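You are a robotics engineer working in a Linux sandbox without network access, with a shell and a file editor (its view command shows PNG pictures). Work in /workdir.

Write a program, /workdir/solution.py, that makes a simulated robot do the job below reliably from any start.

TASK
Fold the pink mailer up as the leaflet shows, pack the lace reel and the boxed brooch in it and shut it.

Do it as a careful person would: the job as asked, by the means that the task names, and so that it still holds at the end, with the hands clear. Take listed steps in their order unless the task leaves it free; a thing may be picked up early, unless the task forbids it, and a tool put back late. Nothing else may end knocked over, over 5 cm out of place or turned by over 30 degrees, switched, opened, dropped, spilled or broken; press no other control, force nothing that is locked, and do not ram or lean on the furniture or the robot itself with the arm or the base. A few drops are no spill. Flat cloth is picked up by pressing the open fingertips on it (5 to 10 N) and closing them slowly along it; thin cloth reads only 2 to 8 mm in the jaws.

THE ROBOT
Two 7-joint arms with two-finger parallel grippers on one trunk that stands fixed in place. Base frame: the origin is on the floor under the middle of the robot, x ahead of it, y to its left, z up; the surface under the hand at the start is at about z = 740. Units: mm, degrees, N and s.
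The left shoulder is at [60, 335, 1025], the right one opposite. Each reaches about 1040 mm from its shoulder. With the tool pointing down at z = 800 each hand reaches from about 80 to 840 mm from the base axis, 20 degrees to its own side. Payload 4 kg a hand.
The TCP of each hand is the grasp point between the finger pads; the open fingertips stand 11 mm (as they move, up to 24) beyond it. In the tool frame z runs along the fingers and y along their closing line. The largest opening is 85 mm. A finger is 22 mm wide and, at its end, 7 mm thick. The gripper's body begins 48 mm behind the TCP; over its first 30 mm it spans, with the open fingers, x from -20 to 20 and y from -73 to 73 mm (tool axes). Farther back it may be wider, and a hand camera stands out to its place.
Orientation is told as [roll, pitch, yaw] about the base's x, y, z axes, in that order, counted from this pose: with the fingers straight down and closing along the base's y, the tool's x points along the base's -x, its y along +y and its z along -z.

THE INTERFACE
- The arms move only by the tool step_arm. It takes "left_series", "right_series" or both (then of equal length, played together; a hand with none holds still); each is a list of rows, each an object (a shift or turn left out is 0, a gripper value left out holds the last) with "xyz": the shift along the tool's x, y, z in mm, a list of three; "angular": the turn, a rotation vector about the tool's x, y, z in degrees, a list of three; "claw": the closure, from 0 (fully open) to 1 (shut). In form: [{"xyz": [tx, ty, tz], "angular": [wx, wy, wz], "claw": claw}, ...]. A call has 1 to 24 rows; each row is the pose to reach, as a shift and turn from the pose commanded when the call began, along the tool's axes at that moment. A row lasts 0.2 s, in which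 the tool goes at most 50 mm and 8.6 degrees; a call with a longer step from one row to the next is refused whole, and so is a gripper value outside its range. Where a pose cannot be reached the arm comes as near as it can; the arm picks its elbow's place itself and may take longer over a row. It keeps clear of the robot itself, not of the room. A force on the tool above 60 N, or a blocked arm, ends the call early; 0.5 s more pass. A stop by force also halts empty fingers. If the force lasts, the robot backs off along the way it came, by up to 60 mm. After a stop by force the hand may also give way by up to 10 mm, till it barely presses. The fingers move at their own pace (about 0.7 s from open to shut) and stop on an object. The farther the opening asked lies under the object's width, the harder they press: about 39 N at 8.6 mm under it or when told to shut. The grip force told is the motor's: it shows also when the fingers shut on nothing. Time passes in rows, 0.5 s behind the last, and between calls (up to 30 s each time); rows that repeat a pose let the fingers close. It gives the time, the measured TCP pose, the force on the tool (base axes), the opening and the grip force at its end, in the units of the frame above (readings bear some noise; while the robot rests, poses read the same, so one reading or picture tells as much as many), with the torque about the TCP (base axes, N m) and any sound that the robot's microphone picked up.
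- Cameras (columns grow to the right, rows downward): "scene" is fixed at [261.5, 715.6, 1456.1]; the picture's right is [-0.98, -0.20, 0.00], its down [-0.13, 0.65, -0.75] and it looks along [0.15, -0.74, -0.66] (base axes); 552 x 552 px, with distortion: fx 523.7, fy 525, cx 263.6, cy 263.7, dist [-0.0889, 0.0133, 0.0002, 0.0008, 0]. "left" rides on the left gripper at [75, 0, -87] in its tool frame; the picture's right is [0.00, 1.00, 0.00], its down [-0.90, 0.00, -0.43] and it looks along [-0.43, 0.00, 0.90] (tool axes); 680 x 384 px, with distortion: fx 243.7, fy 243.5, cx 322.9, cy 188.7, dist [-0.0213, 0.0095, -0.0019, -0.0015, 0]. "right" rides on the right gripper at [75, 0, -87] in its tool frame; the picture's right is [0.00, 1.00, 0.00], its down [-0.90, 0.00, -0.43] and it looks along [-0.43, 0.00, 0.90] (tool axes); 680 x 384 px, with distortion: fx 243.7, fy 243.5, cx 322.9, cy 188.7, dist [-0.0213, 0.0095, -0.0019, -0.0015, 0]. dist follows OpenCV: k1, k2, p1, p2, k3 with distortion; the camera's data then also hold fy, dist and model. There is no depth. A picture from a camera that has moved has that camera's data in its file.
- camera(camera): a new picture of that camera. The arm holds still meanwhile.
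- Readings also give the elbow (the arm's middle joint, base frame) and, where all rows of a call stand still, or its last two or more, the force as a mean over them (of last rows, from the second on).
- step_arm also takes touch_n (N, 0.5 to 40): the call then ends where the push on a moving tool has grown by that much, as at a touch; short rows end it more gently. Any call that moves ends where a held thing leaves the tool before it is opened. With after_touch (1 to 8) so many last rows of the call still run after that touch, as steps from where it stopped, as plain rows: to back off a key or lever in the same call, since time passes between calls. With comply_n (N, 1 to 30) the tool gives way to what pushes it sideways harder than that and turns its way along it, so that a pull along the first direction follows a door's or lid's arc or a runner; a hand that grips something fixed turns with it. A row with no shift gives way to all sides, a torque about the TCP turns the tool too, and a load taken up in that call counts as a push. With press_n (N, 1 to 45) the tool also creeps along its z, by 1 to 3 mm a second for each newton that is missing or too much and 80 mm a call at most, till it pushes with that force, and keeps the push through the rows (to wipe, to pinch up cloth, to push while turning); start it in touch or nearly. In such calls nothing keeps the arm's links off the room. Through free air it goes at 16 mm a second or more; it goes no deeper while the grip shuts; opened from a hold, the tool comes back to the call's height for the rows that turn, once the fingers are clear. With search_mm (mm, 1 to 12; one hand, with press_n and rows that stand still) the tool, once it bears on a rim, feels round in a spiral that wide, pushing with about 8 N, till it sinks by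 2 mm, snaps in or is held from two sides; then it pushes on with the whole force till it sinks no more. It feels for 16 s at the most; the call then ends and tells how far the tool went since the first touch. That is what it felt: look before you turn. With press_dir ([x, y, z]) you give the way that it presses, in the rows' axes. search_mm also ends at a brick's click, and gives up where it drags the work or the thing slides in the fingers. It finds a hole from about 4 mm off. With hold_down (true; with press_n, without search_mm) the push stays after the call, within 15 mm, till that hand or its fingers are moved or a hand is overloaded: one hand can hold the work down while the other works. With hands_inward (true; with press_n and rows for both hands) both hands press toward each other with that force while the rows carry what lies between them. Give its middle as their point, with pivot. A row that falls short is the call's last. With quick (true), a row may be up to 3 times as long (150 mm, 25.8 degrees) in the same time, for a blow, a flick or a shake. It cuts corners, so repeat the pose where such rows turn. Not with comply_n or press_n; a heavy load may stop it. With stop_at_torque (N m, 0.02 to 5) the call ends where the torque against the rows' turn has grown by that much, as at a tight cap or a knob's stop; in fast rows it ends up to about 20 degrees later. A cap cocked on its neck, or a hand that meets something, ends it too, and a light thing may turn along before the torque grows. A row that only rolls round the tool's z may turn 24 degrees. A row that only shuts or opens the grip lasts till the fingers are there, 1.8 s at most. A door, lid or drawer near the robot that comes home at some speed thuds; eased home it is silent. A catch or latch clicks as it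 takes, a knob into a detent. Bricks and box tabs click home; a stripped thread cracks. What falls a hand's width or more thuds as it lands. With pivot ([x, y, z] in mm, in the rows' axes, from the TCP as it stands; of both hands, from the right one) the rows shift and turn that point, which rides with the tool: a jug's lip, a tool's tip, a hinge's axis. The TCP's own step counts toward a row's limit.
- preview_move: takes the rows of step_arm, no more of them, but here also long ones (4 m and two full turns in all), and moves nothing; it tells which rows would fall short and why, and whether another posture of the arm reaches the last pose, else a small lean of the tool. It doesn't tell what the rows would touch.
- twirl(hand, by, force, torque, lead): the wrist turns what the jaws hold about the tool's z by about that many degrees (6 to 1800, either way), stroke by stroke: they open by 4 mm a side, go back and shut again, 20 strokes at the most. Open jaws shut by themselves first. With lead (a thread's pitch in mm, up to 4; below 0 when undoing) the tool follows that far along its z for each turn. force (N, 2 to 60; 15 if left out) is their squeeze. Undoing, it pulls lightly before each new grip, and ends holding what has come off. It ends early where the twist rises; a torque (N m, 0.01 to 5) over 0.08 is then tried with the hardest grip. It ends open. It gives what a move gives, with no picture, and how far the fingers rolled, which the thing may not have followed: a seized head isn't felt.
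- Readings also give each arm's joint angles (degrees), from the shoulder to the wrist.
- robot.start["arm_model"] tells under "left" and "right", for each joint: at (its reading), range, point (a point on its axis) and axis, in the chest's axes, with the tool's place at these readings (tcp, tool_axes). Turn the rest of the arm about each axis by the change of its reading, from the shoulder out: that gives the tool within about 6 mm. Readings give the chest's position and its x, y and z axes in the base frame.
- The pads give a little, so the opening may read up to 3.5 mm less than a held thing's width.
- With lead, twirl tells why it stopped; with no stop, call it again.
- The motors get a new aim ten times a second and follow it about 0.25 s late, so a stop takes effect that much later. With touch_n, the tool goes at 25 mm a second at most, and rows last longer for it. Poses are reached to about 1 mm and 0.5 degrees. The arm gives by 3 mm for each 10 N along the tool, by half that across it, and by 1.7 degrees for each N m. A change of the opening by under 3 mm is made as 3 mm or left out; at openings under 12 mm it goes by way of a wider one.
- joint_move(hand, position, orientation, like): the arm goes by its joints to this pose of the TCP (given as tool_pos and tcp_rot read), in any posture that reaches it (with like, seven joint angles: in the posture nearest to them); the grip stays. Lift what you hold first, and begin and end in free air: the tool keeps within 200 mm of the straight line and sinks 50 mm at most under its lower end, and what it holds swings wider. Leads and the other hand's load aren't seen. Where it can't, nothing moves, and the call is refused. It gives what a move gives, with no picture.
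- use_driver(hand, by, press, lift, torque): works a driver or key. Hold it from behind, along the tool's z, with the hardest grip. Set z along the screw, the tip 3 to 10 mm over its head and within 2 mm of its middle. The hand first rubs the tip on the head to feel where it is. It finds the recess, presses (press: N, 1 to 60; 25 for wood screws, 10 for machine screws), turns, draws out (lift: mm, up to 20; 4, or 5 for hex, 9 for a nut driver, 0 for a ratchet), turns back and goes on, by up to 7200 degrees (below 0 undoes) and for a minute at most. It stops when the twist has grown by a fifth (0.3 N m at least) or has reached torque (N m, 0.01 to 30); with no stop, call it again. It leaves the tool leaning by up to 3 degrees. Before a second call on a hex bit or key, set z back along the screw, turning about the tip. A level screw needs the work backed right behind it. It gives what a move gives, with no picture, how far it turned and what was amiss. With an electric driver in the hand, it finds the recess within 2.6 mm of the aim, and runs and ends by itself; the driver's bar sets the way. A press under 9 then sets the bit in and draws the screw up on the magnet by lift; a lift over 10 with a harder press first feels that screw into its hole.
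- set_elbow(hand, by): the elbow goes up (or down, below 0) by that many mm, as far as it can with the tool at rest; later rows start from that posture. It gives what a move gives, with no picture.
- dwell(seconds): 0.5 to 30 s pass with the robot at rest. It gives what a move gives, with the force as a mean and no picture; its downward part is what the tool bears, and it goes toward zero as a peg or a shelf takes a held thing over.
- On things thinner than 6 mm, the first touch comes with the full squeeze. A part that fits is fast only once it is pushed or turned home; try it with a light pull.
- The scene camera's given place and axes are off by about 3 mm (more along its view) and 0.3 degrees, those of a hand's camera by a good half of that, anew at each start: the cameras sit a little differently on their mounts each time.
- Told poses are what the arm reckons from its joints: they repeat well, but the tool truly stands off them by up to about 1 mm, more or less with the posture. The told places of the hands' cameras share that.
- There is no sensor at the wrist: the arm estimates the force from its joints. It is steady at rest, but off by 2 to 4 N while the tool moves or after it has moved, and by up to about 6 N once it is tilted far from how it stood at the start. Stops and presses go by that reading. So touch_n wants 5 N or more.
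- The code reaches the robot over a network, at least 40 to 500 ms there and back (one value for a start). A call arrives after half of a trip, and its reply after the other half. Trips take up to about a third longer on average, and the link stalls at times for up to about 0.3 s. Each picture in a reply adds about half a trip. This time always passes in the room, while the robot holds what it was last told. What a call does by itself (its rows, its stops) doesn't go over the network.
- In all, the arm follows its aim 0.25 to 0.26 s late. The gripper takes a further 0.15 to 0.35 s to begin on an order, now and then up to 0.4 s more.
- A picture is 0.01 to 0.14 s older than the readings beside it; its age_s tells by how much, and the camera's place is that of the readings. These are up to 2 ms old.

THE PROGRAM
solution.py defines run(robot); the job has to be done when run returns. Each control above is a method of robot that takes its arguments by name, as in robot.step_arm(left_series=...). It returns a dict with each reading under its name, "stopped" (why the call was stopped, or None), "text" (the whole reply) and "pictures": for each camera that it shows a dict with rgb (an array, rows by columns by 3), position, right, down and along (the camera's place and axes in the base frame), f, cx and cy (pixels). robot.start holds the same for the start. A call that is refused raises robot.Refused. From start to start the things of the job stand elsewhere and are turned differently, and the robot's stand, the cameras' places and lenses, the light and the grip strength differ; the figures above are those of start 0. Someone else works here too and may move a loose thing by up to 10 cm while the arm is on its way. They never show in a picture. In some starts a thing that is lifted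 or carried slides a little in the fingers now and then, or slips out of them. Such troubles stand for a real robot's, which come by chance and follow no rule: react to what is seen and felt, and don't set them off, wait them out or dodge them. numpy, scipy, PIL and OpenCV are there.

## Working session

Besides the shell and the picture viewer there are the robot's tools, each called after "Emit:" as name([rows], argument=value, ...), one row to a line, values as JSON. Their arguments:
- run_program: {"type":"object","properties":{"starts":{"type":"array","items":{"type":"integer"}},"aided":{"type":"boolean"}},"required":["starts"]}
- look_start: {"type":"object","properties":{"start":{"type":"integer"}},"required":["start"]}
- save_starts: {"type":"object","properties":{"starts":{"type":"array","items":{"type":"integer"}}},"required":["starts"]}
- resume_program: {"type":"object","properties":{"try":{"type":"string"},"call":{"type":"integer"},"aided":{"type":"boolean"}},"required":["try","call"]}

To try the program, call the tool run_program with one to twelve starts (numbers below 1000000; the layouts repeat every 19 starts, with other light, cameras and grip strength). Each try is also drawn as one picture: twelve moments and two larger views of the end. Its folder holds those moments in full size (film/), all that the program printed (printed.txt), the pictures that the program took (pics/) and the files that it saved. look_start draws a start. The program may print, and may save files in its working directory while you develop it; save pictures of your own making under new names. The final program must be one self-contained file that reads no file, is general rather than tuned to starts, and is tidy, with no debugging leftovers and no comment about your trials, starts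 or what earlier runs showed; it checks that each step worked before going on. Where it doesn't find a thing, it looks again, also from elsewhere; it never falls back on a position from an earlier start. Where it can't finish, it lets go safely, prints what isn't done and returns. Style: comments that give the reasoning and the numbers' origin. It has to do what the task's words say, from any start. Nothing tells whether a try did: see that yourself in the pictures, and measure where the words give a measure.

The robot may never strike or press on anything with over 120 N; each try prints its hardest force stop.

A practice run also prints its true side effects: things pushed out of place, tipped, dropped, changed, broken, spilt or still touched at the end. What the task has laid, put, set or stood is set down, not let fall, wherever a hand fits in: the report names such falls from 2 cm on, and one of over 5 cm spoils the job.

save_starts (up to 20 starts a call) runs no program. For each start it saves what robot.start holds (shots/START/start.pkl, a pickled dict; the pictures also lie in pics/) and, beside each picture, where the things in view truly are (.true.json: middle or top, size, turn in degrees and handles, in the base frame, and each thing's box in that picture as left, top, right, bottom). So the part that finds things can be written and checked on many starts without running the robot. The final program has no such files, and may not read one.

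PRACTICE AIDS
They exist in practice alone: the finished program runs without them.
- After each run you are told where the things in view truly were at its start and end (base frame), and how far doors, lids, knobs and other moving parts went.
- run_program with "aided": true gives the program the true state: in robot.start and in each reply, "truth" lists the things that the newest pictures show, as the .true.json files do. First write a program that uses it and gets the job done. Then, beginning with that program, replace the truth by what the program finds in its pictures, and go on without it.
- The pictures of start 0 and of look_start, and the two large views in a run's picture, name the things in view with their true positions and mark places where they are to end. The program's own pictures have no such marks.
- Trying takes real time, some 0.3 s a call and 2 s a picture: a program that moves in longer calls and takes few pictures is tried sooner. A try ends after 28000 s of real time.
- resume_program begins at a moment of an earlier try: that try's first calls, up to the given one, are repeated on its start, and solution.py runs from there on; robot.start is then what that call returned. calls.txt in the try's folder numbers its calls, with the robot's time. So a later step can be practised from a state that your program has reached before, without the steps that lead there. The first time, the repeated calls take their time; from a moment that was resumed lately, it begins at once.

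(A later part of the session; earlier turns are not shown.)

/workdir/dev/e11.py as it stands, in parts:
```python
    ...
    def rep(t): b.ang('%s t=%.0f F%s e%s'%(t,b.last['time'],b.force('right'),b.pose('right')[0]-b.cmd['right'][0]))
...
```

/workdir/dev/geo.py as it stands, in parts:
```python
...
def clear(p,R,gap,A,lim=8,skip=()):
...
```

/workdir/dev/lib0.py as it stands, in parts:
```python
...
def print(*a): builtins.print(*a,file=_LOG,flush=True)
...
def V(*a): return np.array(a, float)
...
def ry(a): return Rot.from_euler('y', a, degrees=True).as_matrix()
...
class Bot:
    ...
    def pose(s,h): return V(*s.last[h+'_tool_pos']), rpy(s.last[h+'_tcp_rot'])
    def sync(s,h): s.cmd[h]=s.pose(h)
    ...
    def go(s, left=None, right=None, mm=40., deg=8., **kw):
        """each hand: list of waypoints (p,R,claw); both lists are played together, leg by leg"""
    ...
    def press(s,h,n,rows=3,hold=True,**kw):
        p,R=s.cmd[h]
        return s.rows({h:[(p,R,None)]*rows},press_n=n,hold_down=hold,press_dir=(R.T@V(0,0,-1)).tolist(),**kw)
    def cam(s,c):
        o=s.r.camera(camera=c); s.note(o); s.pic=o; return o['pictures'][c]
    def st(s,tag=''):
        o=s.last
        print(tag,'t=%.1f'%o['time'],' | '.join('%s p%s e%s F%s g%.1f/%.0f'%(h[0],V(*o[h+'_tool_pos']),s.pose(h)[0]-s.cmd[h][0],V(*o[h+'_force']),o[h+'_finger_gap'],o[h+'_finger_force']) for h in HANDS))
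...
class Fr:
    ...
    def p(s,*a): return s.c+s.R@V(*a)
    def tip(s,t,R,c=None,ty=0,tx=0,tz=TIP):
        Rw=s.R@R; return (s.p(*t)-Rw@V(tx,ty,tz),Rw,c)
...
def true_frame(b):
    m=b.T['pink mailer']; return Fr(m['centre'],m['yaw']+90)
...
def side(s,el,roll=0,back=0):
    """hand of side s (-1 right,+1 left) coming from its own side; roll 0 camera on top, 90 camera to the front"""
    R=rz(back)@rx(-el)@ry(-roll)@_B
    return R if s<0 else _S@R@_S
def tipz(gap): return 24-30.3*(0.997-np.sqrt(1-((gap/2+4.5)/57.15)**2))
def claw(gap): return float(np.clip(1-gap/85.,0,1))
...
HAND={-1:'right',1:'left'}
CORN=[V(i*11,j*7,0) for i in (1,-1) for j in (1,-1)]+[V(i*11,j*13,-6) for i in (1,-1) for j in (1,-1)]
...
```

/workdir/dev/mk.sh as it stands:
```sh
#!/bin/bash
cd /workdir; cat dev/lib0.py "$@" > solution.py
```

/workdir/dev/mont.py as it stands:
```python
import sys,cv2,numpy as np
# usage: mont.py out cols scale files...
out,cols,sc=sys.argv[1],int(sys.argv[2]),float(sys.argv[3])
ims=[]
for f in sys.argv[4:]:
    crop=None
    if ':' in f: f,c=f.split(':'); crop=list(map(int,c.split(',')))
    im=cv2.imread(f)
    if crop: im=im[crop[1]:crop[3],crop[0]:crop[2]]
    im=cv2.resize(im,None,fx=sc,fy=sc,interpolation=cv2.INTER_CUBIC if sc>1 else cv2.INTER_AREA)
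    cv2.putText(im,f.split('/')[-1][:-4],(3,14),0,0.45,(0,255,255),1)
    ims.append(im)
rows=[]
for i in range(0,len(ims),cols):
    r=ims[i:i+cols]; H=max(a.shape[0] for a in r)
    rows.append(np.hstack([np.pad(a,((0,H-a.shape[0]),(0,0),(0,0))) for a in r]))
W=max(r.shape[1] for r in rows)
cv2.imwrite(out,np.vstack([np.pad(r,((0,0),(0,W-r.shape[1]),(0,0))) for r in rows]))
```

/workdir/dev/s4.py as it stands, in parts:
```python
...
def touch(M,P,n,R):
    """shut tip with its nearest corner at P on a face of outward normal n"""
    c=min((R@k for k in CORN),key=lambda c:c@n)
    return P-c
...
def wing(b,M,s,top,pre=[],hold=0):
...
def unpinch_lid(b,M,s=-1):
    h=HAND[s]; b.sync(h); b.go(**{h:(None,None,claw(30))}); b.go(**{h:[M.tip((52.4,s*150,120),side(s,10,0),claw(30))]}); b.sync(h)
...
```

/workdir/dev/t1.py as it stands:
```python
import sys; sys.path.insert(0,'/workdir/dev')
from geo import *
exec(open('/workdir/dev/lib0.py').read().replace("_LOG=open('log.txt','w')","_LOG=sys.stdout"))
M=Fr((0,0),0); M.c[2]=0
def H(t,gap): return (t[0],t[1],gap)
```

Emit:
resume_program(try="047_start0", call=92, aided=true)

```text
start 0: the program ran to its end; ended at 305 s after 57 calls; force stops 0; side effects: mailer lid is still touched; picture: runs/049_start0/film.png
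truly, at the start (base frame, mm): pink mailer middle [376.0, -24.0, 741.0], turned -91.0 degrees; lace reel middle [366.0, 316.0, 749.0], turned -76.0 degrees; pink mailer inside top [380.0, -24.0, 743.0], turned -91.0 degrees; boxed brooch middle [427.0, -339.0, 749.0], turned 124.0 degrees; pink mailer right back ear middle [455.0, -128.0, 741.0], turned to 0.0 degrees (shut 90.0, open 0.0); pink mailer right inner wall middle [373.0, -208.0, 741.0], turned to -0.0 degrees (shut 90.0, open 0.0); pink mailer right lid wing middle [538.0, -122.0, 741.0], turned to 0.0 degrees (shut 90.0, open 0.0); pink mailer right wall top middle [373.0, -174.0, 741.0], turned to -0.0 degrees (shut 90.0, open 0.0); pink mailer left inner wall middle [379.0, 160.0, 741.0], turned to -0.0 degrees (shut 90.0, open 0.0); pink mailer left wall top middle [378.0, 126.0, 741.0], turned to -0.0 degrees (shut 90.0, open 0.0); pink mailer left back ear middle [459.0, 77.0, 741.0], turned to 0.0 degrees (shut 90.0, open 0.0); pink mailer left outer wall middle [378.0, 91.0, 741.0], turned to -0.0 degrees (shut 90.0, open 0.0); pink mailer right outer wall middle [374.0, -139.0, 741.0], turned to -0.0 degrees (shut 90.0, open 0.0); pink mailer left lid wing middle [542.0, 68.0, 741.0], turned to 0.0 degrees (shut 90.0, open 0.0); pink mailer left front ear middle [296.0, 80.0, 741.0], turned to -0.0 degrees (shut 90.0, open 0.0); pink mailer back wall middle [459.0, -26.0, 741.0], turned to -0.0 degrees (shut 90.0, open 0.0)
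truly, at the end (base frame, mm): pink mailer middle [405.0, -13.0, 741.0], turned -89.0 degrees; boxed brooch middle [407.0, -40.0, 752.0], turned 91.0 degrees; pink mailer tuck flap middle [355.0, -14.0, 850.0], turned to 75.3 degrees (shut 90.0, open 0.0); pink mailer lid middle [416.0, -13.0, 836.0], turned to 50.3 degrees (shut 90.0, open 0.0); pink mailer left wall top middle [404.0, 67.0, 804.0], turned to 94.1 degrees (shut 90.0, open 0.0); pink mailer right lid wing middle [403.0, -85.0, 818.0], turned to 90.5 degrees (shut 90.0, open 0.0); pink mailer left lid wing middle [401.0, 54.0, 818.0], turned to 103.2 degrees (shut 90.0, open 0.0); pink mailer left outer wall middle [404.0, 71.0, 773.0], turned to 89.6 degrees (shut 90.0, open 0.0); pink mailer right wall top middle [406.0, -93.0, 804.0], turned to 94.5 degrees (shut 90.0, open 0.0); pink mailer front wall middle [354.0, -14.0, 773.0], turned to 90.7 degrees (shut 90.0, open 0.0); pink mailer back wall middle [456.0, -12.0, 773.0], turned to 91.1 degrees (shut 90.0, open 0.0); pink mailer right inner wall middle [406.0, -89.0, 773.0], turned to 84.9 degrees (shut 90.0, open 0.0); pink mailer right outer wall middle [406.0, -96.0, 773.0], turned to 89.6 degrees (shut 90.0, open 0.0); mailer leaflet middle [792.0, -9.0, 873.0], turned -96.0 degrees
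truly, parts that move: pink mailer right back ear turns from 90 (shut) to 0 (open) degrees: 0 at the start, 0 to 0 on the way, 0 at the end; pink mailer right inner wall turns from 90 (shut) to 0 (open) degrees: -0 at the start, -0 to 84.9 on the way, 84.9 at the end; pink mailer right lid wing turns from 90 (shut) to 0 (open) degrees: 0 at the start, -3.7 to 162.5 on the way, 90.5 at the end; pink mailer right wall top turns from 90 (shut) to 0 (open) degrees: -0 at the start, -0 to 94.8 on the way, 94.5 at the end; pink mailer left inner wall turns from 90 (shut) to 0 (open) degrees: -0 at the start, -0 to 85.2 on the way, 85.2 at the end; pink mailer left wall top turns from 90 (shut) to 0 (open) degrees: -0 at the start, -0 to 95 on the way, 94.1 at the end; pink mailer left back ear turns from 90 (shut) to 0 (open) degrees: 0 at the start, 0 to 0 on the way, 0 at the end; pink mailer left outer wall turns from 90 (shut) to 0 (open) degrees: -0 at the start, -0 to 89.6 on the way, 89.6 at the end
```

```bash
cd /workdir; dev/LL; python dev/mont.py v/a.png 3 0.62 $(ls runs/049_start0/pics/*.png | tail -10)
```

```text
/workdir/runs/049_start0
grip t=191.7 l p[364.9 310.6 766.7] e[ 0.3 -0.   0.2] F[-0.1 -1.4  0.9] g53.6/32 | r p[ 409.9 -222.4  914. ] e[0.9 0.6 0. ] F[-0.3  0.4  1.3] g84.8/0
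down t=195.6 l p[442.6   7.3 776.3] e[ 0.5  0.  -0.2] F[ 0.6 -1.4  2.1] g53.6/32 | r p[ 409.9 -222.3  914. ] e[0.9 0.7 0. ] F[-1.3 -0.8  0.1] g84.8/0
lace reel [17.5 25.7 12. ] -151.0 0
boxed brooch [  -8.7 -325.9    9. ] 124.0 0
grip t=210.4 l p[406.5 206.5 913.5] e[ 0.3 -0.1 -0.5] F[ 0.  -0.4 -0.1] g0.0/30 | r p[ 418.2 -345.   764.3] e[0.3 0.2 0.2] F[-0.6  0.1  1.6] g54.1/34
down t=214.1 l p[406.2 206.3 913.7] e[ 0.  -0.3 -0.3] F[-0.4  0.8 -0.1] g0.0/31 | r p[415.8 -33.  783.9] e[0.5 0.  9.7] F[-5.5 -4.6 21.5] g54.1/35
lace reel [20.5 29.6 12. ] -152.0 0
boxed brooch [ -0.5 -27.   12. ] 91.0 0
lid held t=230 F[-2.1  1.1 14.8] e[0. 0. 0.] [430.0, -13.0, 742.0] -89.0 0 bw=90 fw=90 l=1
 t=230.0 l p[406.3 206.5 913.6] e[ 0.1 -0.1 -0.4] F[-1.5  0.1 -0.2] g0.0/31 | r p[484.3 -94.5 858.8] e[0. 0. 0.] F[-2.1  1.1 14.8] g2.9/34
t88 t=234 F[ 1.7 -0.2  3.6] e[ 0.9 -0.7  1.7] [427.0, -14.0, 742.0] -87.0 1 bw=90 fw=90 l=1 rlw=2 tf=88
t180 t=236 F[-9.2  0.4  7.2] e[-3.2 -0.4  1.9] [436.0, -9.0, 746.0] -93.0 5 bw=90 fw=90 l=5 rlw=-3 tf=160
held t=240 F[-8.6 -0.1  7.1] e[-3.  -0.6  1.9] [436.0, -9.0, 746.0] -93.0 5 bw=90 fw=90 l=5 rlw=-4 tf=160
out t=242 F[-1.3 -0.8 -0.2] e[ 0.7  0.2 -0.5] [432.0, -12.0, 742.0] -90.0 1 bw=90 fw=90 rlw=-1 tf=94
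35 t=247 F[ 2.1  3.5 -1.3] e[1.1 1.  0. ] [427.0, -14.0, 741.0] -87.0 0 bw=90 fw=90 llw=22 rlw=2 tf=94
in t=249 F[-0.9  5.  -0.5] e[ 0.1  0.5 -0.9] [429.0, -13.0, 742.0] -88.0 1 bw=90 fw=90 llw=139 l=1 rlw=1 tf=94
out t=252 F[ 0.6  3.2 -0.7] e[ 1.1  0.3 -0.7] [430.0, -13.0, 742.0] -89.0 1 bw=90 fw=90 llw=72 rlw=1 tf=94
in t=255 F[ 0.8  4.6 -2. ] e[ 0.7  0.3 -0.4] [430.0, -13.0, 742.0] -89.0 1 bw=90 fw=90 llw=127 tf=94
wing held t=257 F[ 0.2  1.9 -0.9] e[ 0.8  0.  -0.9] [431.0, -12.0, 742.0] -89.0 0 bw=90 fw=90 llw=172 tf=94
 t=257.0 l p[480.6  56.4 863.1] e[ 0.8  0.  -0.9] F[ 0.2  1.9 -0.9] g7.3/38 | r p[483.8 -93.6 858.5] e[-0.5  0.9 -0.3] F[-0.5  3.2 15.2] g3.1/34
35 t=264 F[1.1 1.  4.3] e[0.7 0.4 0.4] [431.0, -12.0, 742.0] -89.0 0 bw=90 fw=90 llw=172 l=-1 rlw=32 tf=94
in t=266 F[-3.3  2.2  3. ] e[-0.1  0.6  0.1] [432.0, -12.0, 743.0] -89.0 1 bw=90 fw=90 llw=172 rlw=162 tf=94
out t=271 F[0.1 3.5 3.4] e[0.6 0.6 0.4] [432.0, -12.0, 742.0] -88.0 1 bw=90 fw=90 llw=172 rlw=91 tf=94
rot t=278 F[2.2 2.8 2.7] e[-0.5  0.5 -5.8] [431.0, -11.0, 741.0] -89.0 0 bw=91 fw=90 llw=172 l=53 rlw=90 tf=93
take t=280 F[ 0.6 -0.4  2.5] e[ 0.8  0.8 -0.5] [431.0, -11.0, 741.0] -89.0 0 bw=91 fw=90 llw=172 l=54 rlw=90 tf=93
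free t=284 F[-0.9 -0.4  3. ] e[ 0.7  0.5 -0.2] [430.0, -11.0, 741.0] -90.0 0 bw=91 fw=90 llw=103 l=53 rlw=90 tf=93
c60 t=286 F[-0.3  1.   2.9] e[1.1 1.1 0.3] [429.0, -11.0, 741.0] -90.0 0 bw=91 fw=90 llw=103 l=58 rlw=90 tf=93
c65 t=287 F[-0.6  0.4  3.1] e[ 0.9  0.1 -0.3] [428.0, -11.0, 741.0] -90.0 0 bw=91 fw=90 llw=103 l=63 rlw=90 tf=93
c72 t=288 F[0.3 0.5 3.4] e[0.8 0.1 0.2] [428.0, -11.0, 742.0] -90.0 0 bw=91 fw=90 llw=103 l=70 rlw=90 tf=90
c82 t=289 F[ 1.2 -0.2  5.3] e[ 1.   0.4 -0.1] [428.0, -11.0, 741.0] -90.0 0 bw=91 fw=90 llw=103 l=81 rlw=90 tf=74
c91 t=290 F[ 6.5 -0.2 16.5] e[5.5 1.3 6.4] [413.0, -10.0, 742.0] -89.0 1 bw=91 fw=91 llw=103 l=86 rlw=90 tf=53
pressed t=292 F[ 2.7  1.2 10.1] e[0. 0. 0.] [409.0, -11.0, 741.0] -89.0 0 bw=91 fw=91 llw=103 l=86 rlw=90 tf=53
up t=294 F[-0.3  1.5  0.4] e[0. 0. 0.] [405.0, -13.0, 741.0] -89.0 0 bw=91 fw=91 llw=103 l=50 rlw=90 tf=75
later t=305 F[-0.1  1.4  0.4] e[0.  0.  0.1] [405.0, -13.0, 741.0] -89.0 0 bw=91 fw=91 llw=103 l=50 rlw=90 tf=75
```

View /workdir/v/a.png

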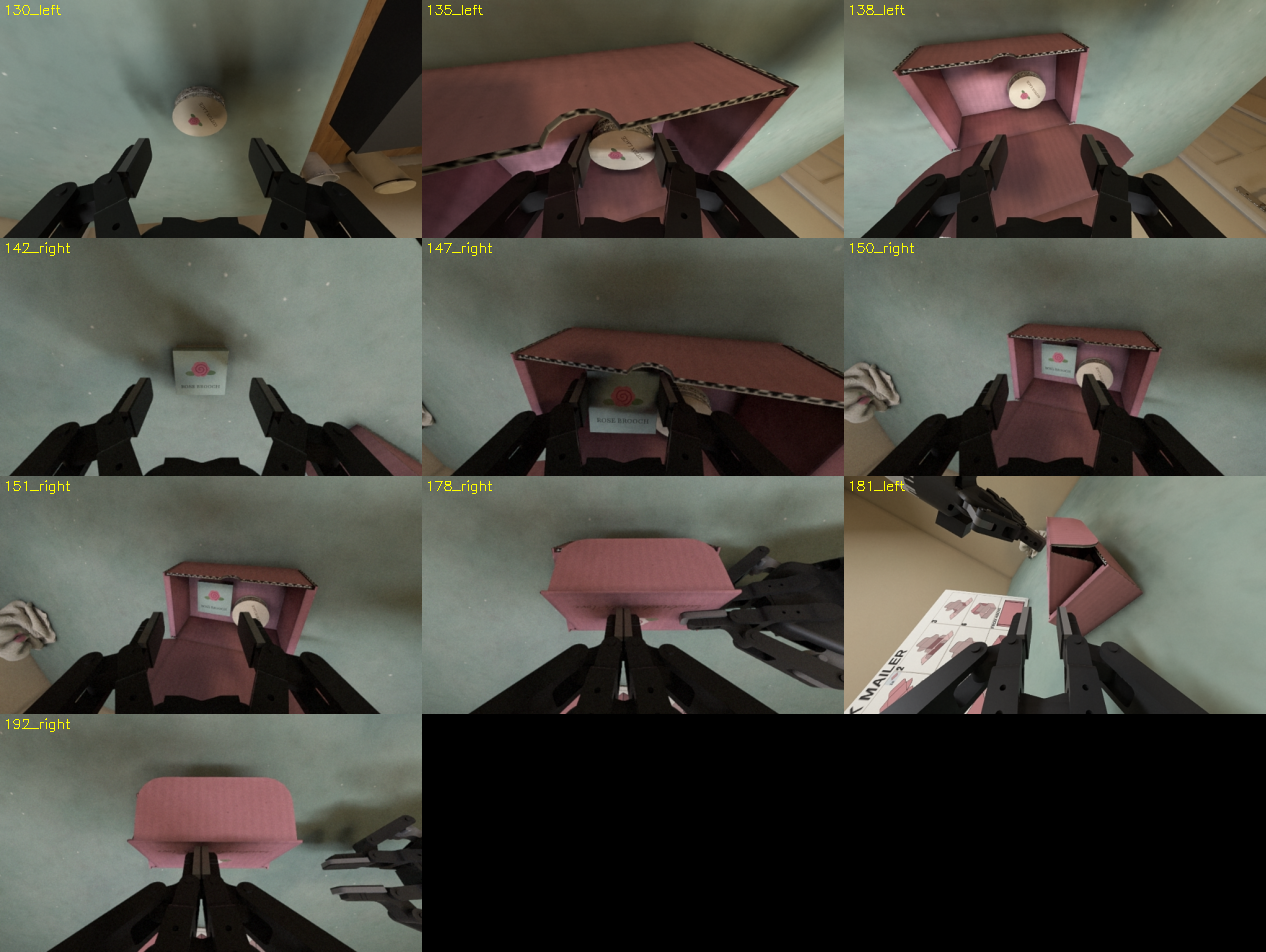

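```bash
cd /workdir; awk '$2>245 && $2<260' runs/049_start0/calls.txt; cat > dev/q.py <<'E'
exec(open('/workdir/dev/t1.py').read())
A=dict(fw=90,bw=90,lbe=90,rbe=90,lfe=90,rfe=90,low=90,row=90,lwt=90,rwt=90,liw=90,riw=90)
c=V(51.6,0,63.2)
for el,bk in ((12,0),(20,0),(20,6)):
 for z,v in ((128,52),(128,56),(124,54)):
  for lam in (62,66,):
    Q=ry(-lam); t=M.tip(c+Q@(V(50.2,v,z)-c),Q@side(1,el,0,bk),0); print(el,bk,z,v,lam,clear(t[0],t[1],6,dict(A,l=lam,tf=100,llw=179),lim=9,skip=('l','llw','liw','low')),'|',clear(t[0],t[1],16,dict(A,l=lam,tf=100,llw=179),lim=9,skip=('l','llw','liw','low')),t[0]-309.5*t[1][:,2])
E
python dev/q.py
```

```text
122 247.4 s step_arm
123 249.2 s step_arm
124 251.6 s step_arm
125 254.7 s step_arm
126 257.0 s step_arm
127 258.5 s step_arm
128 259.9 s step_arm
12 0 128 52 62 link-lwt 8 | pad-lwt 5, link-lwt 7 [-67.5 378.2 124.9]
12 0 128 52 66 pad-lwt 5, link-lwt 6 | pad-lwt 1, link-lfe 8, link-lwt 4 [-71.5 378.2 116.5]
12 0 128 56 62  | pad-lwt 5 [-67.5 382.2 124.9]
12 0 128 56 66 pad-lwt 5 | pad-lwt 0, link-lwt 8 [-71.5 382.2 116.5]
12 0 124 54 62 pad-lwt 7 | pad-lwt 3, link-lwt 8 [-64.  380.2 123.1]
12 0 124 54 66 pad-lwt 4, link-lwt 7 | pad-lwt -1, link-lwt 6 [-67.9 380.2 114.9]
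20 0 128 52 62 link-lwt 9 | pad-lwt 7, link-lwt 6 [-107.   365.4  145.9]
20 0 128 52 66 pad-lwt 7, link-lwt 5 | pad-lwt 2, link-fw 6, link-lfe 7, link-lwt 2 [-112.4  365.4  134.7]
20 0 128 56 62  | pad-lwt 6 [-107.   369.4  145.9]
20 0 128 56 66 pad-lwt 6, link-lwt 8 | pad-lwt 1, link-fw 9, link-lwt 5 [-112.4  369.4  134.7]
20 0 124 54 62 pad-lwt 9 | pad-lwt 4, link-lwt 7 [-103.5  367.4  144.1]
20 0 124 54 66 pad-lwt 5, link-lwt 5 | pad-lwt 0, link-fw 8, link-lfe 7, link-lwt 3 [-108.7  367.4  133. ]
20 6 128 52 62  | pad-lwt 8 [-91.6 363.7 174.9]
20 6 128 52 66 pad-lwt 8 | pad-lwt 4, link-lwt 7 [-99.  363.7 164.6]
20 6 128 56 62  | pad-lwt 7 [-91.6 367.7 174.9]
20 6 128 56 66 pad-lwt 7 | pad-lwt 3 [-99.  367.7 164.6]
20 6 124 54 62  | pad-lwt 6 [-88.1 365.7 173. ]
20 6 124 54 66 pad-lwt 6 | pad-lwt 2, link-lwt 7 [-95.4 365.7 163. ]
```

```bash
cd /workdir; cat >> dev/s4.py <<'E'
def pinch_wing(b,M,s=1):
    h=HAND[s]; P=lambda x,v,g: M.tip((x,s*v,125),side(s,14,0,3),claw(g),tz=tipz(g))
    b.go(**{h:[P(40,135,50)]*3+[P(40,90,50),P(40,52,50)]},mm=20); b.rep('in',h)
    b.go(**{h:[P(44,52,36),P(48,52,20)]+[P(51,52,0)]*5}); b.rep('wing held',h); b.st(); b.press(h,15)
def close1(b,M,s=1,lam=65):
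    h=HAND[s]; o=HAND[-s]; p,R=b.pose(h); b.cmd[h]=(p,R); c=M.p(52.4,0,63.2)
    def L(a,g=0,dy=0): Q=M.R@ry(-a)@M.R.T; return (c+Q@(p-c)+V(0,0,4),Q@R,claw(g))
    RG=side(-s,15,0,-4); G=lambda x,v,z: M.tip((x-13,-s*v,z),RG,1)
    def P(t,gap=1.4,r=80):
        R=side(-s,45,0,0); a=np.radians(t); u=V(-np.sin(a),0,np.cos(a)); n=V(np.cos(a),0,np.sin(a))
        q=touch(M,V(52.4,0,63.2)+r*u+gap*n,n,R); q[1]=-s*10
        return M.tip(q,R,1)
    b.go(**{h:[L(a) for a in (8,20,35,48)],o:[G(0,140,110),G(-66,130,100),G(-66,130,100),G(-66,130,100)]},deg=6); b.rep('rot',h)
    b.go(**{o:[G(-68,45,98),G(-50,45,97),G(-35,45,95)]},mm=20); b.rep('guide',o)
    b.go(**{h:[L(56),L(lam)],o:[G(-36,45,88),G(-38,45,84)]},deg=3); b.rep('entered',o); b.cam(o)
    b.go(**{o:[G(-66,48,86),G(-66,60,140),P(lam,30),P(lam,1.4)]}); b.rep('take',o); b.cam(o)
    b.sync(h); b.go(**{h:(None,None,claw(16))}); b.go(**{h:[(b.cmd[h][0]+M.R@V(-8,s*90,14),None,claw(16))]},mm=20); b.rep('free',o); b.cam(h)
    for t in (72,82,87,91):
        b.go(**{o:P(t)},mm=10); b.rep('c%d'%t,o)
    b.press(o,10,rows=6,hold=False); b.rep('pressed',o); b.lift(o,V(0,0,60)); b.rep('up',o); b.dw(10); b.rep('later',o); b.cam(o); b.cam('scene')
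E
cat > dev/e28.py <<'E'
def run(robot):
    b=Bot(robot); M=true_frame(b); pinch_wing(b,M); unpinch_lid(b,M); wing(b,M,-1,172,hold=1); close1(b,M)
E
dev/mk.sh dev/s2.py dev/s3.py dev/s4.py dev/e28.py
```

```text
(no output)
```

Emit:
resume_program(try="049_start0", call=124, aided=true)

```text
start 0: the program ran to its end; ended at 306 s after 27 calls; force stops 0; side effects: none; picture: runs/050_start0/film.png
truly, at the start (base frame, mm): pink mailer middle [376.0, -24.0, 741.0], turned -91.0 degrees; lace reel middle [366.0, 316.0, 749.0], turned -76.0 degrees; pink mailer inside top [380.0, -24.0, 743.0], turned -91.0 degrees; boxed brooch middle [427.0, -339.0, 749.0], turned 124.0 degrees; pink mailer right back ear middle [455.0, -128.0, 741.0], turned to 0.0 degrees (shut 90.0, open 0.0); pink mailer right inner wall middle [373.0, -208.0, 741.0], turned to -0.0 degrees (shut 90.0, open 0.0); pink mailer right lid wing middle [538.0, -122.0, 741.0], turned to 0.0 degrees (shut 90.0, open 0.0); pink mailer right wall top middle [373.0, -174.0, 741.0], turned to -0.0 degrees (shut 90.0, open 0.0); pink mailer left inner wall middle [379.0, 160.0, 741.0], turned to -0.0 degrees (shut 90.0, open 0.0); pink mailer left wall top middle [378.0, 126.0, 741.0], turned to -0.0 degrees (shut 90.0, open 0.0); pink mailer left back ear middle [459.0, 77.0, 741.0], turned to 0.0 degrees (shut 90.0, open 0.0); pink mailer left outer wall middle [378.0, 91.0, 741.0], turned to -0.0 degrees (shut 90.0, open 0.0); pink mailer right outer wall middle [374.0, -139.0, 741.0], turned to -0.0 degrees (shut 90.0, open 0.0); pink mailer left lid wing middle [542.0, 68.0, 741.0], turned to 0.0 degrees (shut 90.0, open 0.0); pink mailer left front ear middle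 [296.0, 80.0, 741.0], turned to -0.0 degrees (shut 90.0, open 0.0); pink mailer back wall middle [459.0, -26.0, 741.0], turned to -0.0 degrees (shut 90.0, open 0.0)
truly, at the end (base frame, mm): pink mailer middle [417.0, -11.0, 741.0], turned -91.0 degrees; boxed brooch middle [416.0, -38.0, 752.0], turned 89.0 degrees; pink mailer lid middle [421.0, -11.0, 825.0], turned to 64.8 degrees (shut 90.0, open 0.0); pink mailer tuck flap middle [372.0, -10.0, 817.0], turned to 105.6 degrees (shut 90.0, open 0.0); pink mailer left wall top middle [418.0, 70.0, 804.0], turned to 94.1 degrees (shut 90.0, open 0.0); pink mailer right lid wing middle [411.0, -80.0, 804.0], turned to 95.3 degrees (shut 90.0, open 0.0); pink mailer right wall top middle [415.0, -91.0, 804.0], turned to 94.5 degrees (shut 90.0, open 0.0); pink mailer left lid wing middle [414.0, 56.0, 804.0], turned to 103.2 degrees (shut 90.0, open 0.0); pink mailer left outer wall middle [419.0, 73.0, 773.0], turned to 89.6 degrees (shut 90.0, open 0.0); pink mailer front wall middle [365.0, -10.0, 773.0], turned to 89.3 degrees (shut 90.0, open 0.0); pink mailer right inner wall middle [415.0, -87.0, 773.0], turned to 84.8 degrees (shut 90.0, open 0.0); pink mailer right outer wall middle [415.0, -94.0, 773.0], turned to 89.6 degrees (shut 90.0, open 0.0); pink mailer back wall middle [468.0, -12.0, 773.0], turned to 91.2 degrees (shut 90.0, open 0.0); mailer leaflet middle [792.0, -9.0, 873.0], turned -96.0 degrees
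truly, parts that move: pink mailer right back ear turns from 90 (shut) to 0 (open) degrees: 0 at the start, 0 to 0 on the way, 0 at the end; pink mailer right inner wall turns from 90 (shut) to 0 (open) degrees: -0 at the start, -0 to 84.8 on the way, 84.8 at the end; pink mailer right lid wing turns from 90 (shut) to 0 (open) degrees: 0 at the start, -3.7 to 171.2 on the way, 95.3 at the end; pink mailer right wall top turns from 90 (shut) to 0 (open) degrees: -0 at the start, -0 to 94.8 on the way, 94.5 at the end; pink mailer left inner wall turns from 90 (shut) to 0 (open) degrees: -0 at the start, -0 to 85.2 on the way, 85.2 at the end; pink mailer left wall top turns from 90 (shut) to 0 (open) degrees: -0 at the start, -0 to 95 on the way, 94.1 at the end; pink mailer left back ear turns from 90 (shut) to 0 (open) degrees: 0 at the start, 0 to 0 on the way, 0 at the end; pink mailer left outer wall turns from 90 (shut) to 0 (open) degrees: -0 at the start, -0 to 89.6 on the way, 89.6 at the end
```

```bash
cd /workdir; dev/LL; python dev/mont.py v/a.png 3 0.62 $(ls runs/050_start0/pics/*.png | tail -5)
```

```text
/workdir/runs/050_start0
in t=255 F[-0.1  4.4 -0.6] e[-1.  -0.1  0.3] [430.0, -13.0, 742.0] -89.0 1 bw=90 llw=123 tf=94
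wing held t=257 F[ 1.5  2.  -1.2] e[ 0.2 -0.7  0.2] [431.0, -12.0, 741.0] -89.0 0 bw=90 llw=172 tf=94
 t=256.8 l p[481.1  62.5 871. ] e[ 0.2 -0.7  0.2] F[ 1.5  2.  -1.2] g6.5/39 | r p[483.6 -93.3 858.6] e[0.1 0.7 0.1] F[-2.   3.5 14.8] g2.9/34
35 t=263 F[1.7 2.3 5.4] e[ 1.1 -0.5  0.4] [428.0, -10.0, 742.0] -91.0 0 bw=90 llw=172 rlw=23 tf=94
in t=266 F[-2.6  1.8  5.9] e[-0.6  0.4  0.3] [428.0, -10.0, 742.0] -91.0 1 bw=90 llw=172 rlw=171 tf=94
out t=270 F[-0.9  2.8  3.9] e[ 0.5 -0.2  0.1] [428.0, -10.0, 742.0] -91.0 0 bw=90 llw=172 l=-1 rlw=96 tf=94
rot t=274 F[1.2 3.8 8.1] e[-0.   0.5 -3.6] [429.0, -11.0, 741.0] -90.0 0 bw=91 fw=90 llw=172 l=47 rlw=95 tf=93
guide t=276 F[-2.5  2.7  5. ] e[0.1 0.1 0.2] [430.0, -11.0, 741.0] -90.0 0 bw=91 fw=90 llw=172 l=47 rlw=95 tf=118
entered t=278 F[-3.8  2.8  5.2] e[-0.5  0.1 -0.3] [431.0, -11.0, 742.0] -89.0 1 bw=91 fw=90 llw=172 l=64 rlw=95 tf=117
take t=281 F[-0.8  2.2  2.9] e[ 0.8 -0.3  0.7] [430.0, -11.0, 741.0] -89.0 0 bw=91 fw=90 llw=172 l=65 rlw=95 tf=106
free t=286 F[-0.6  1.6  4.2] e[ 0.8 -0.2  0.8] [429.0, -10.0, 741.0] -90.0 0 bw=91 fw=90 llw=103 l=62 rlw=95 tf=107
c72 t=287 F[0.7 0.6 8. ] e[ 0.1 -0.3  0.9] [429.0, -10.0, 741.0] -90.0 0 bw=91 fw=90 llw=103 l=69 rlw=95 tf=104
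c82 t=288 F[1.2 0.8 4.4] e[-0.1  0.   0.8] [428.0, -10.0, 741.0] -90.0 0 bw=91 fw=90 llw=103 l=80 rlw=95 tf=98
c87 t=290 F[-0.8  0.4  7.2] e[-0.3 -0.1  0.3] [428.0, -10.0, 741.0] -90.0 0 bw=91 fw=90 llw=103 l=86 rlw=95 tf=96
c91 t=291 F[2.7 2.5 6.8] e[ 1.  -0.2  0.7] [417.0, -11.0, 741.0] -91.0 0 bw=91 fw=89 llw=103 l=90 rlw=95 tf=94
pressed t=293 F[1.2 0.2 9.1] e[0. 0. 0.] [417.0, -11.0, 741.0] -91.0 0 bw=91 fw=89 llw=103 l=92 rlw=95 tf=93
up t=294 F[-0.3  1.2  1.4] e[0. 0. 0.] [417.0, -11.0, 741.0] -91.0 0 bw=91 fw=89 llw=103 l=65 rlw=95 tf=106
later t=305 F[-0.7  1.2  0.7] e[ 0.1  0.  -0.5] [417.0, -11.0, 741.0] -91.0 0 bw=91 fw=89 llw=103 l=65 rlw=95 tf=106
```

View /workdir/v/a.png

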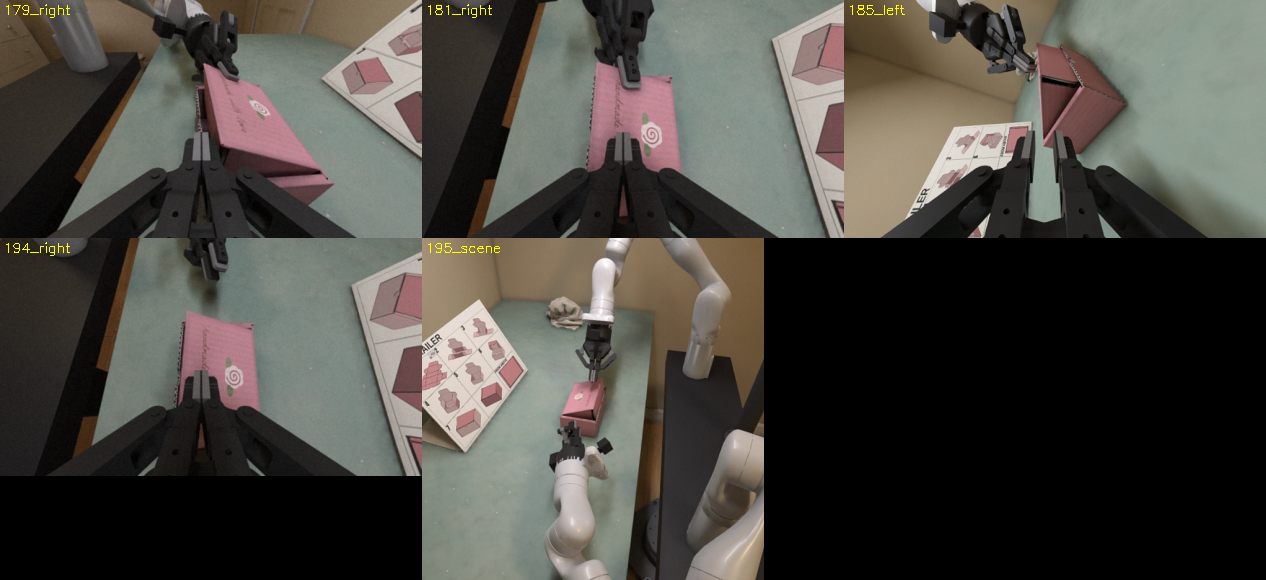

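```bash
cd /workdir; awk '$2>226 && $2<236' runs/049_start0/calls.txt; cat >> dev/s4.py <<'E'
def beside(P,n,R):
    """centre of the shut tip when it touches the face through P of outward normal n"""
    return P+n*max(-(R@k)@n for k in CORN)
def close1(b,M,s=1,lam=65):
    h=HAND[s]; o=HAND[-s]; p,R=b.pose(h); C=V(52,0,63.2); c=M.p(*C)
    U=lambda t: V(-np.sin(np.radians(t)),0,np.cos(np.radians(t)))
    def L(a): Q=M.R@ry(-a)@M.R.T; return (c+Q@(p-c)+V(0,0,4),Q@R,1)
    RG=side(-s,15,0,-4)
    def T(l,th,r=36,gap=1.4,v=42): n=U(l+th-90); return M.tip(beside(C+99.4*U(l)+r*U(l+th)+gap*n+V(0,-s*v,0),n,RG),RG,1)
    def P(t,gap=1.4,r=78):
        R=side(-s,45,0,0); n=U(t-90); return M.tip(beside(C+r*U(t)+gap*n+V(0,-s*10,0),n,R),R,1)
    b.go(**{o:[M.tip((40,-s*140,190),RG,1),T(0,0,36,14,120),T(0,0,36,14)]+[T(0,t) for t in (0,20,45,70,92)]},mm=30); b.rep('tuck',o)
    b.cmd[h]=(p,R); S=((8,95,36),(20,98,36),(35,103,37),(48,109,38))
    b.go(**{h:[L(a) for a,_,_ in S],o:[T(*q) for q in S]},deg=6); b.rep('rot',o)
    b.go(**{h:[L(57),L(lam)],o:[T(57,112,37),T(lam,111,27)]},deg=3); b.rep('entered',o); b.cam(o)
    b.go(**{o:[T(lam,111,25,16),T(lam,111,-35,16),P(lam,30),P(lam+2,1.4)]}); b.rep('take',o); b.cam(o)
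    b.sync(h); b.go(**{h:(None,None,claw(16))}); b.go(**{h:[(b.cmd[h][0]+M.R@V(-8,s*90,14),None,claw(16))]},mm=20); b.rep('free',o); b.cam(h)
    for t in (78,88):
        b.go(**{o:P(t)},mm=10); b.rep('c%d'%t,o)
    b.press(o,10,rows=6,hold=False); b.rep('pressed',o); b.dw(4); b.go(**{o:(b.cmd[o][0]+V(0,0,20),None)},mm=4); b.lift(o,V(0,0,60)); b.rep('up',o); b.dw(20); b.rep('later',o); b.cam(o); b.cam('scene')
E
cat > dev/e28.py <<'E'
def run(robot):
    b=Bot(robot); M=true_frame(b); wing(b,M,1,140,[M.tip((40,150,150),side(1,50,45),1)]); pinch_wing(b,M); unpinch_lid(b,M); wing(b,M,-1,172,hold=1); close1(b,M)
E
dev/mk.sh dev/s2.py dev/s3.py dev/s4.py dev/e28.py
```

```text
116 228.6 s step_arm
117 230.0 s step_arm
118 234.3 s step_arm
```

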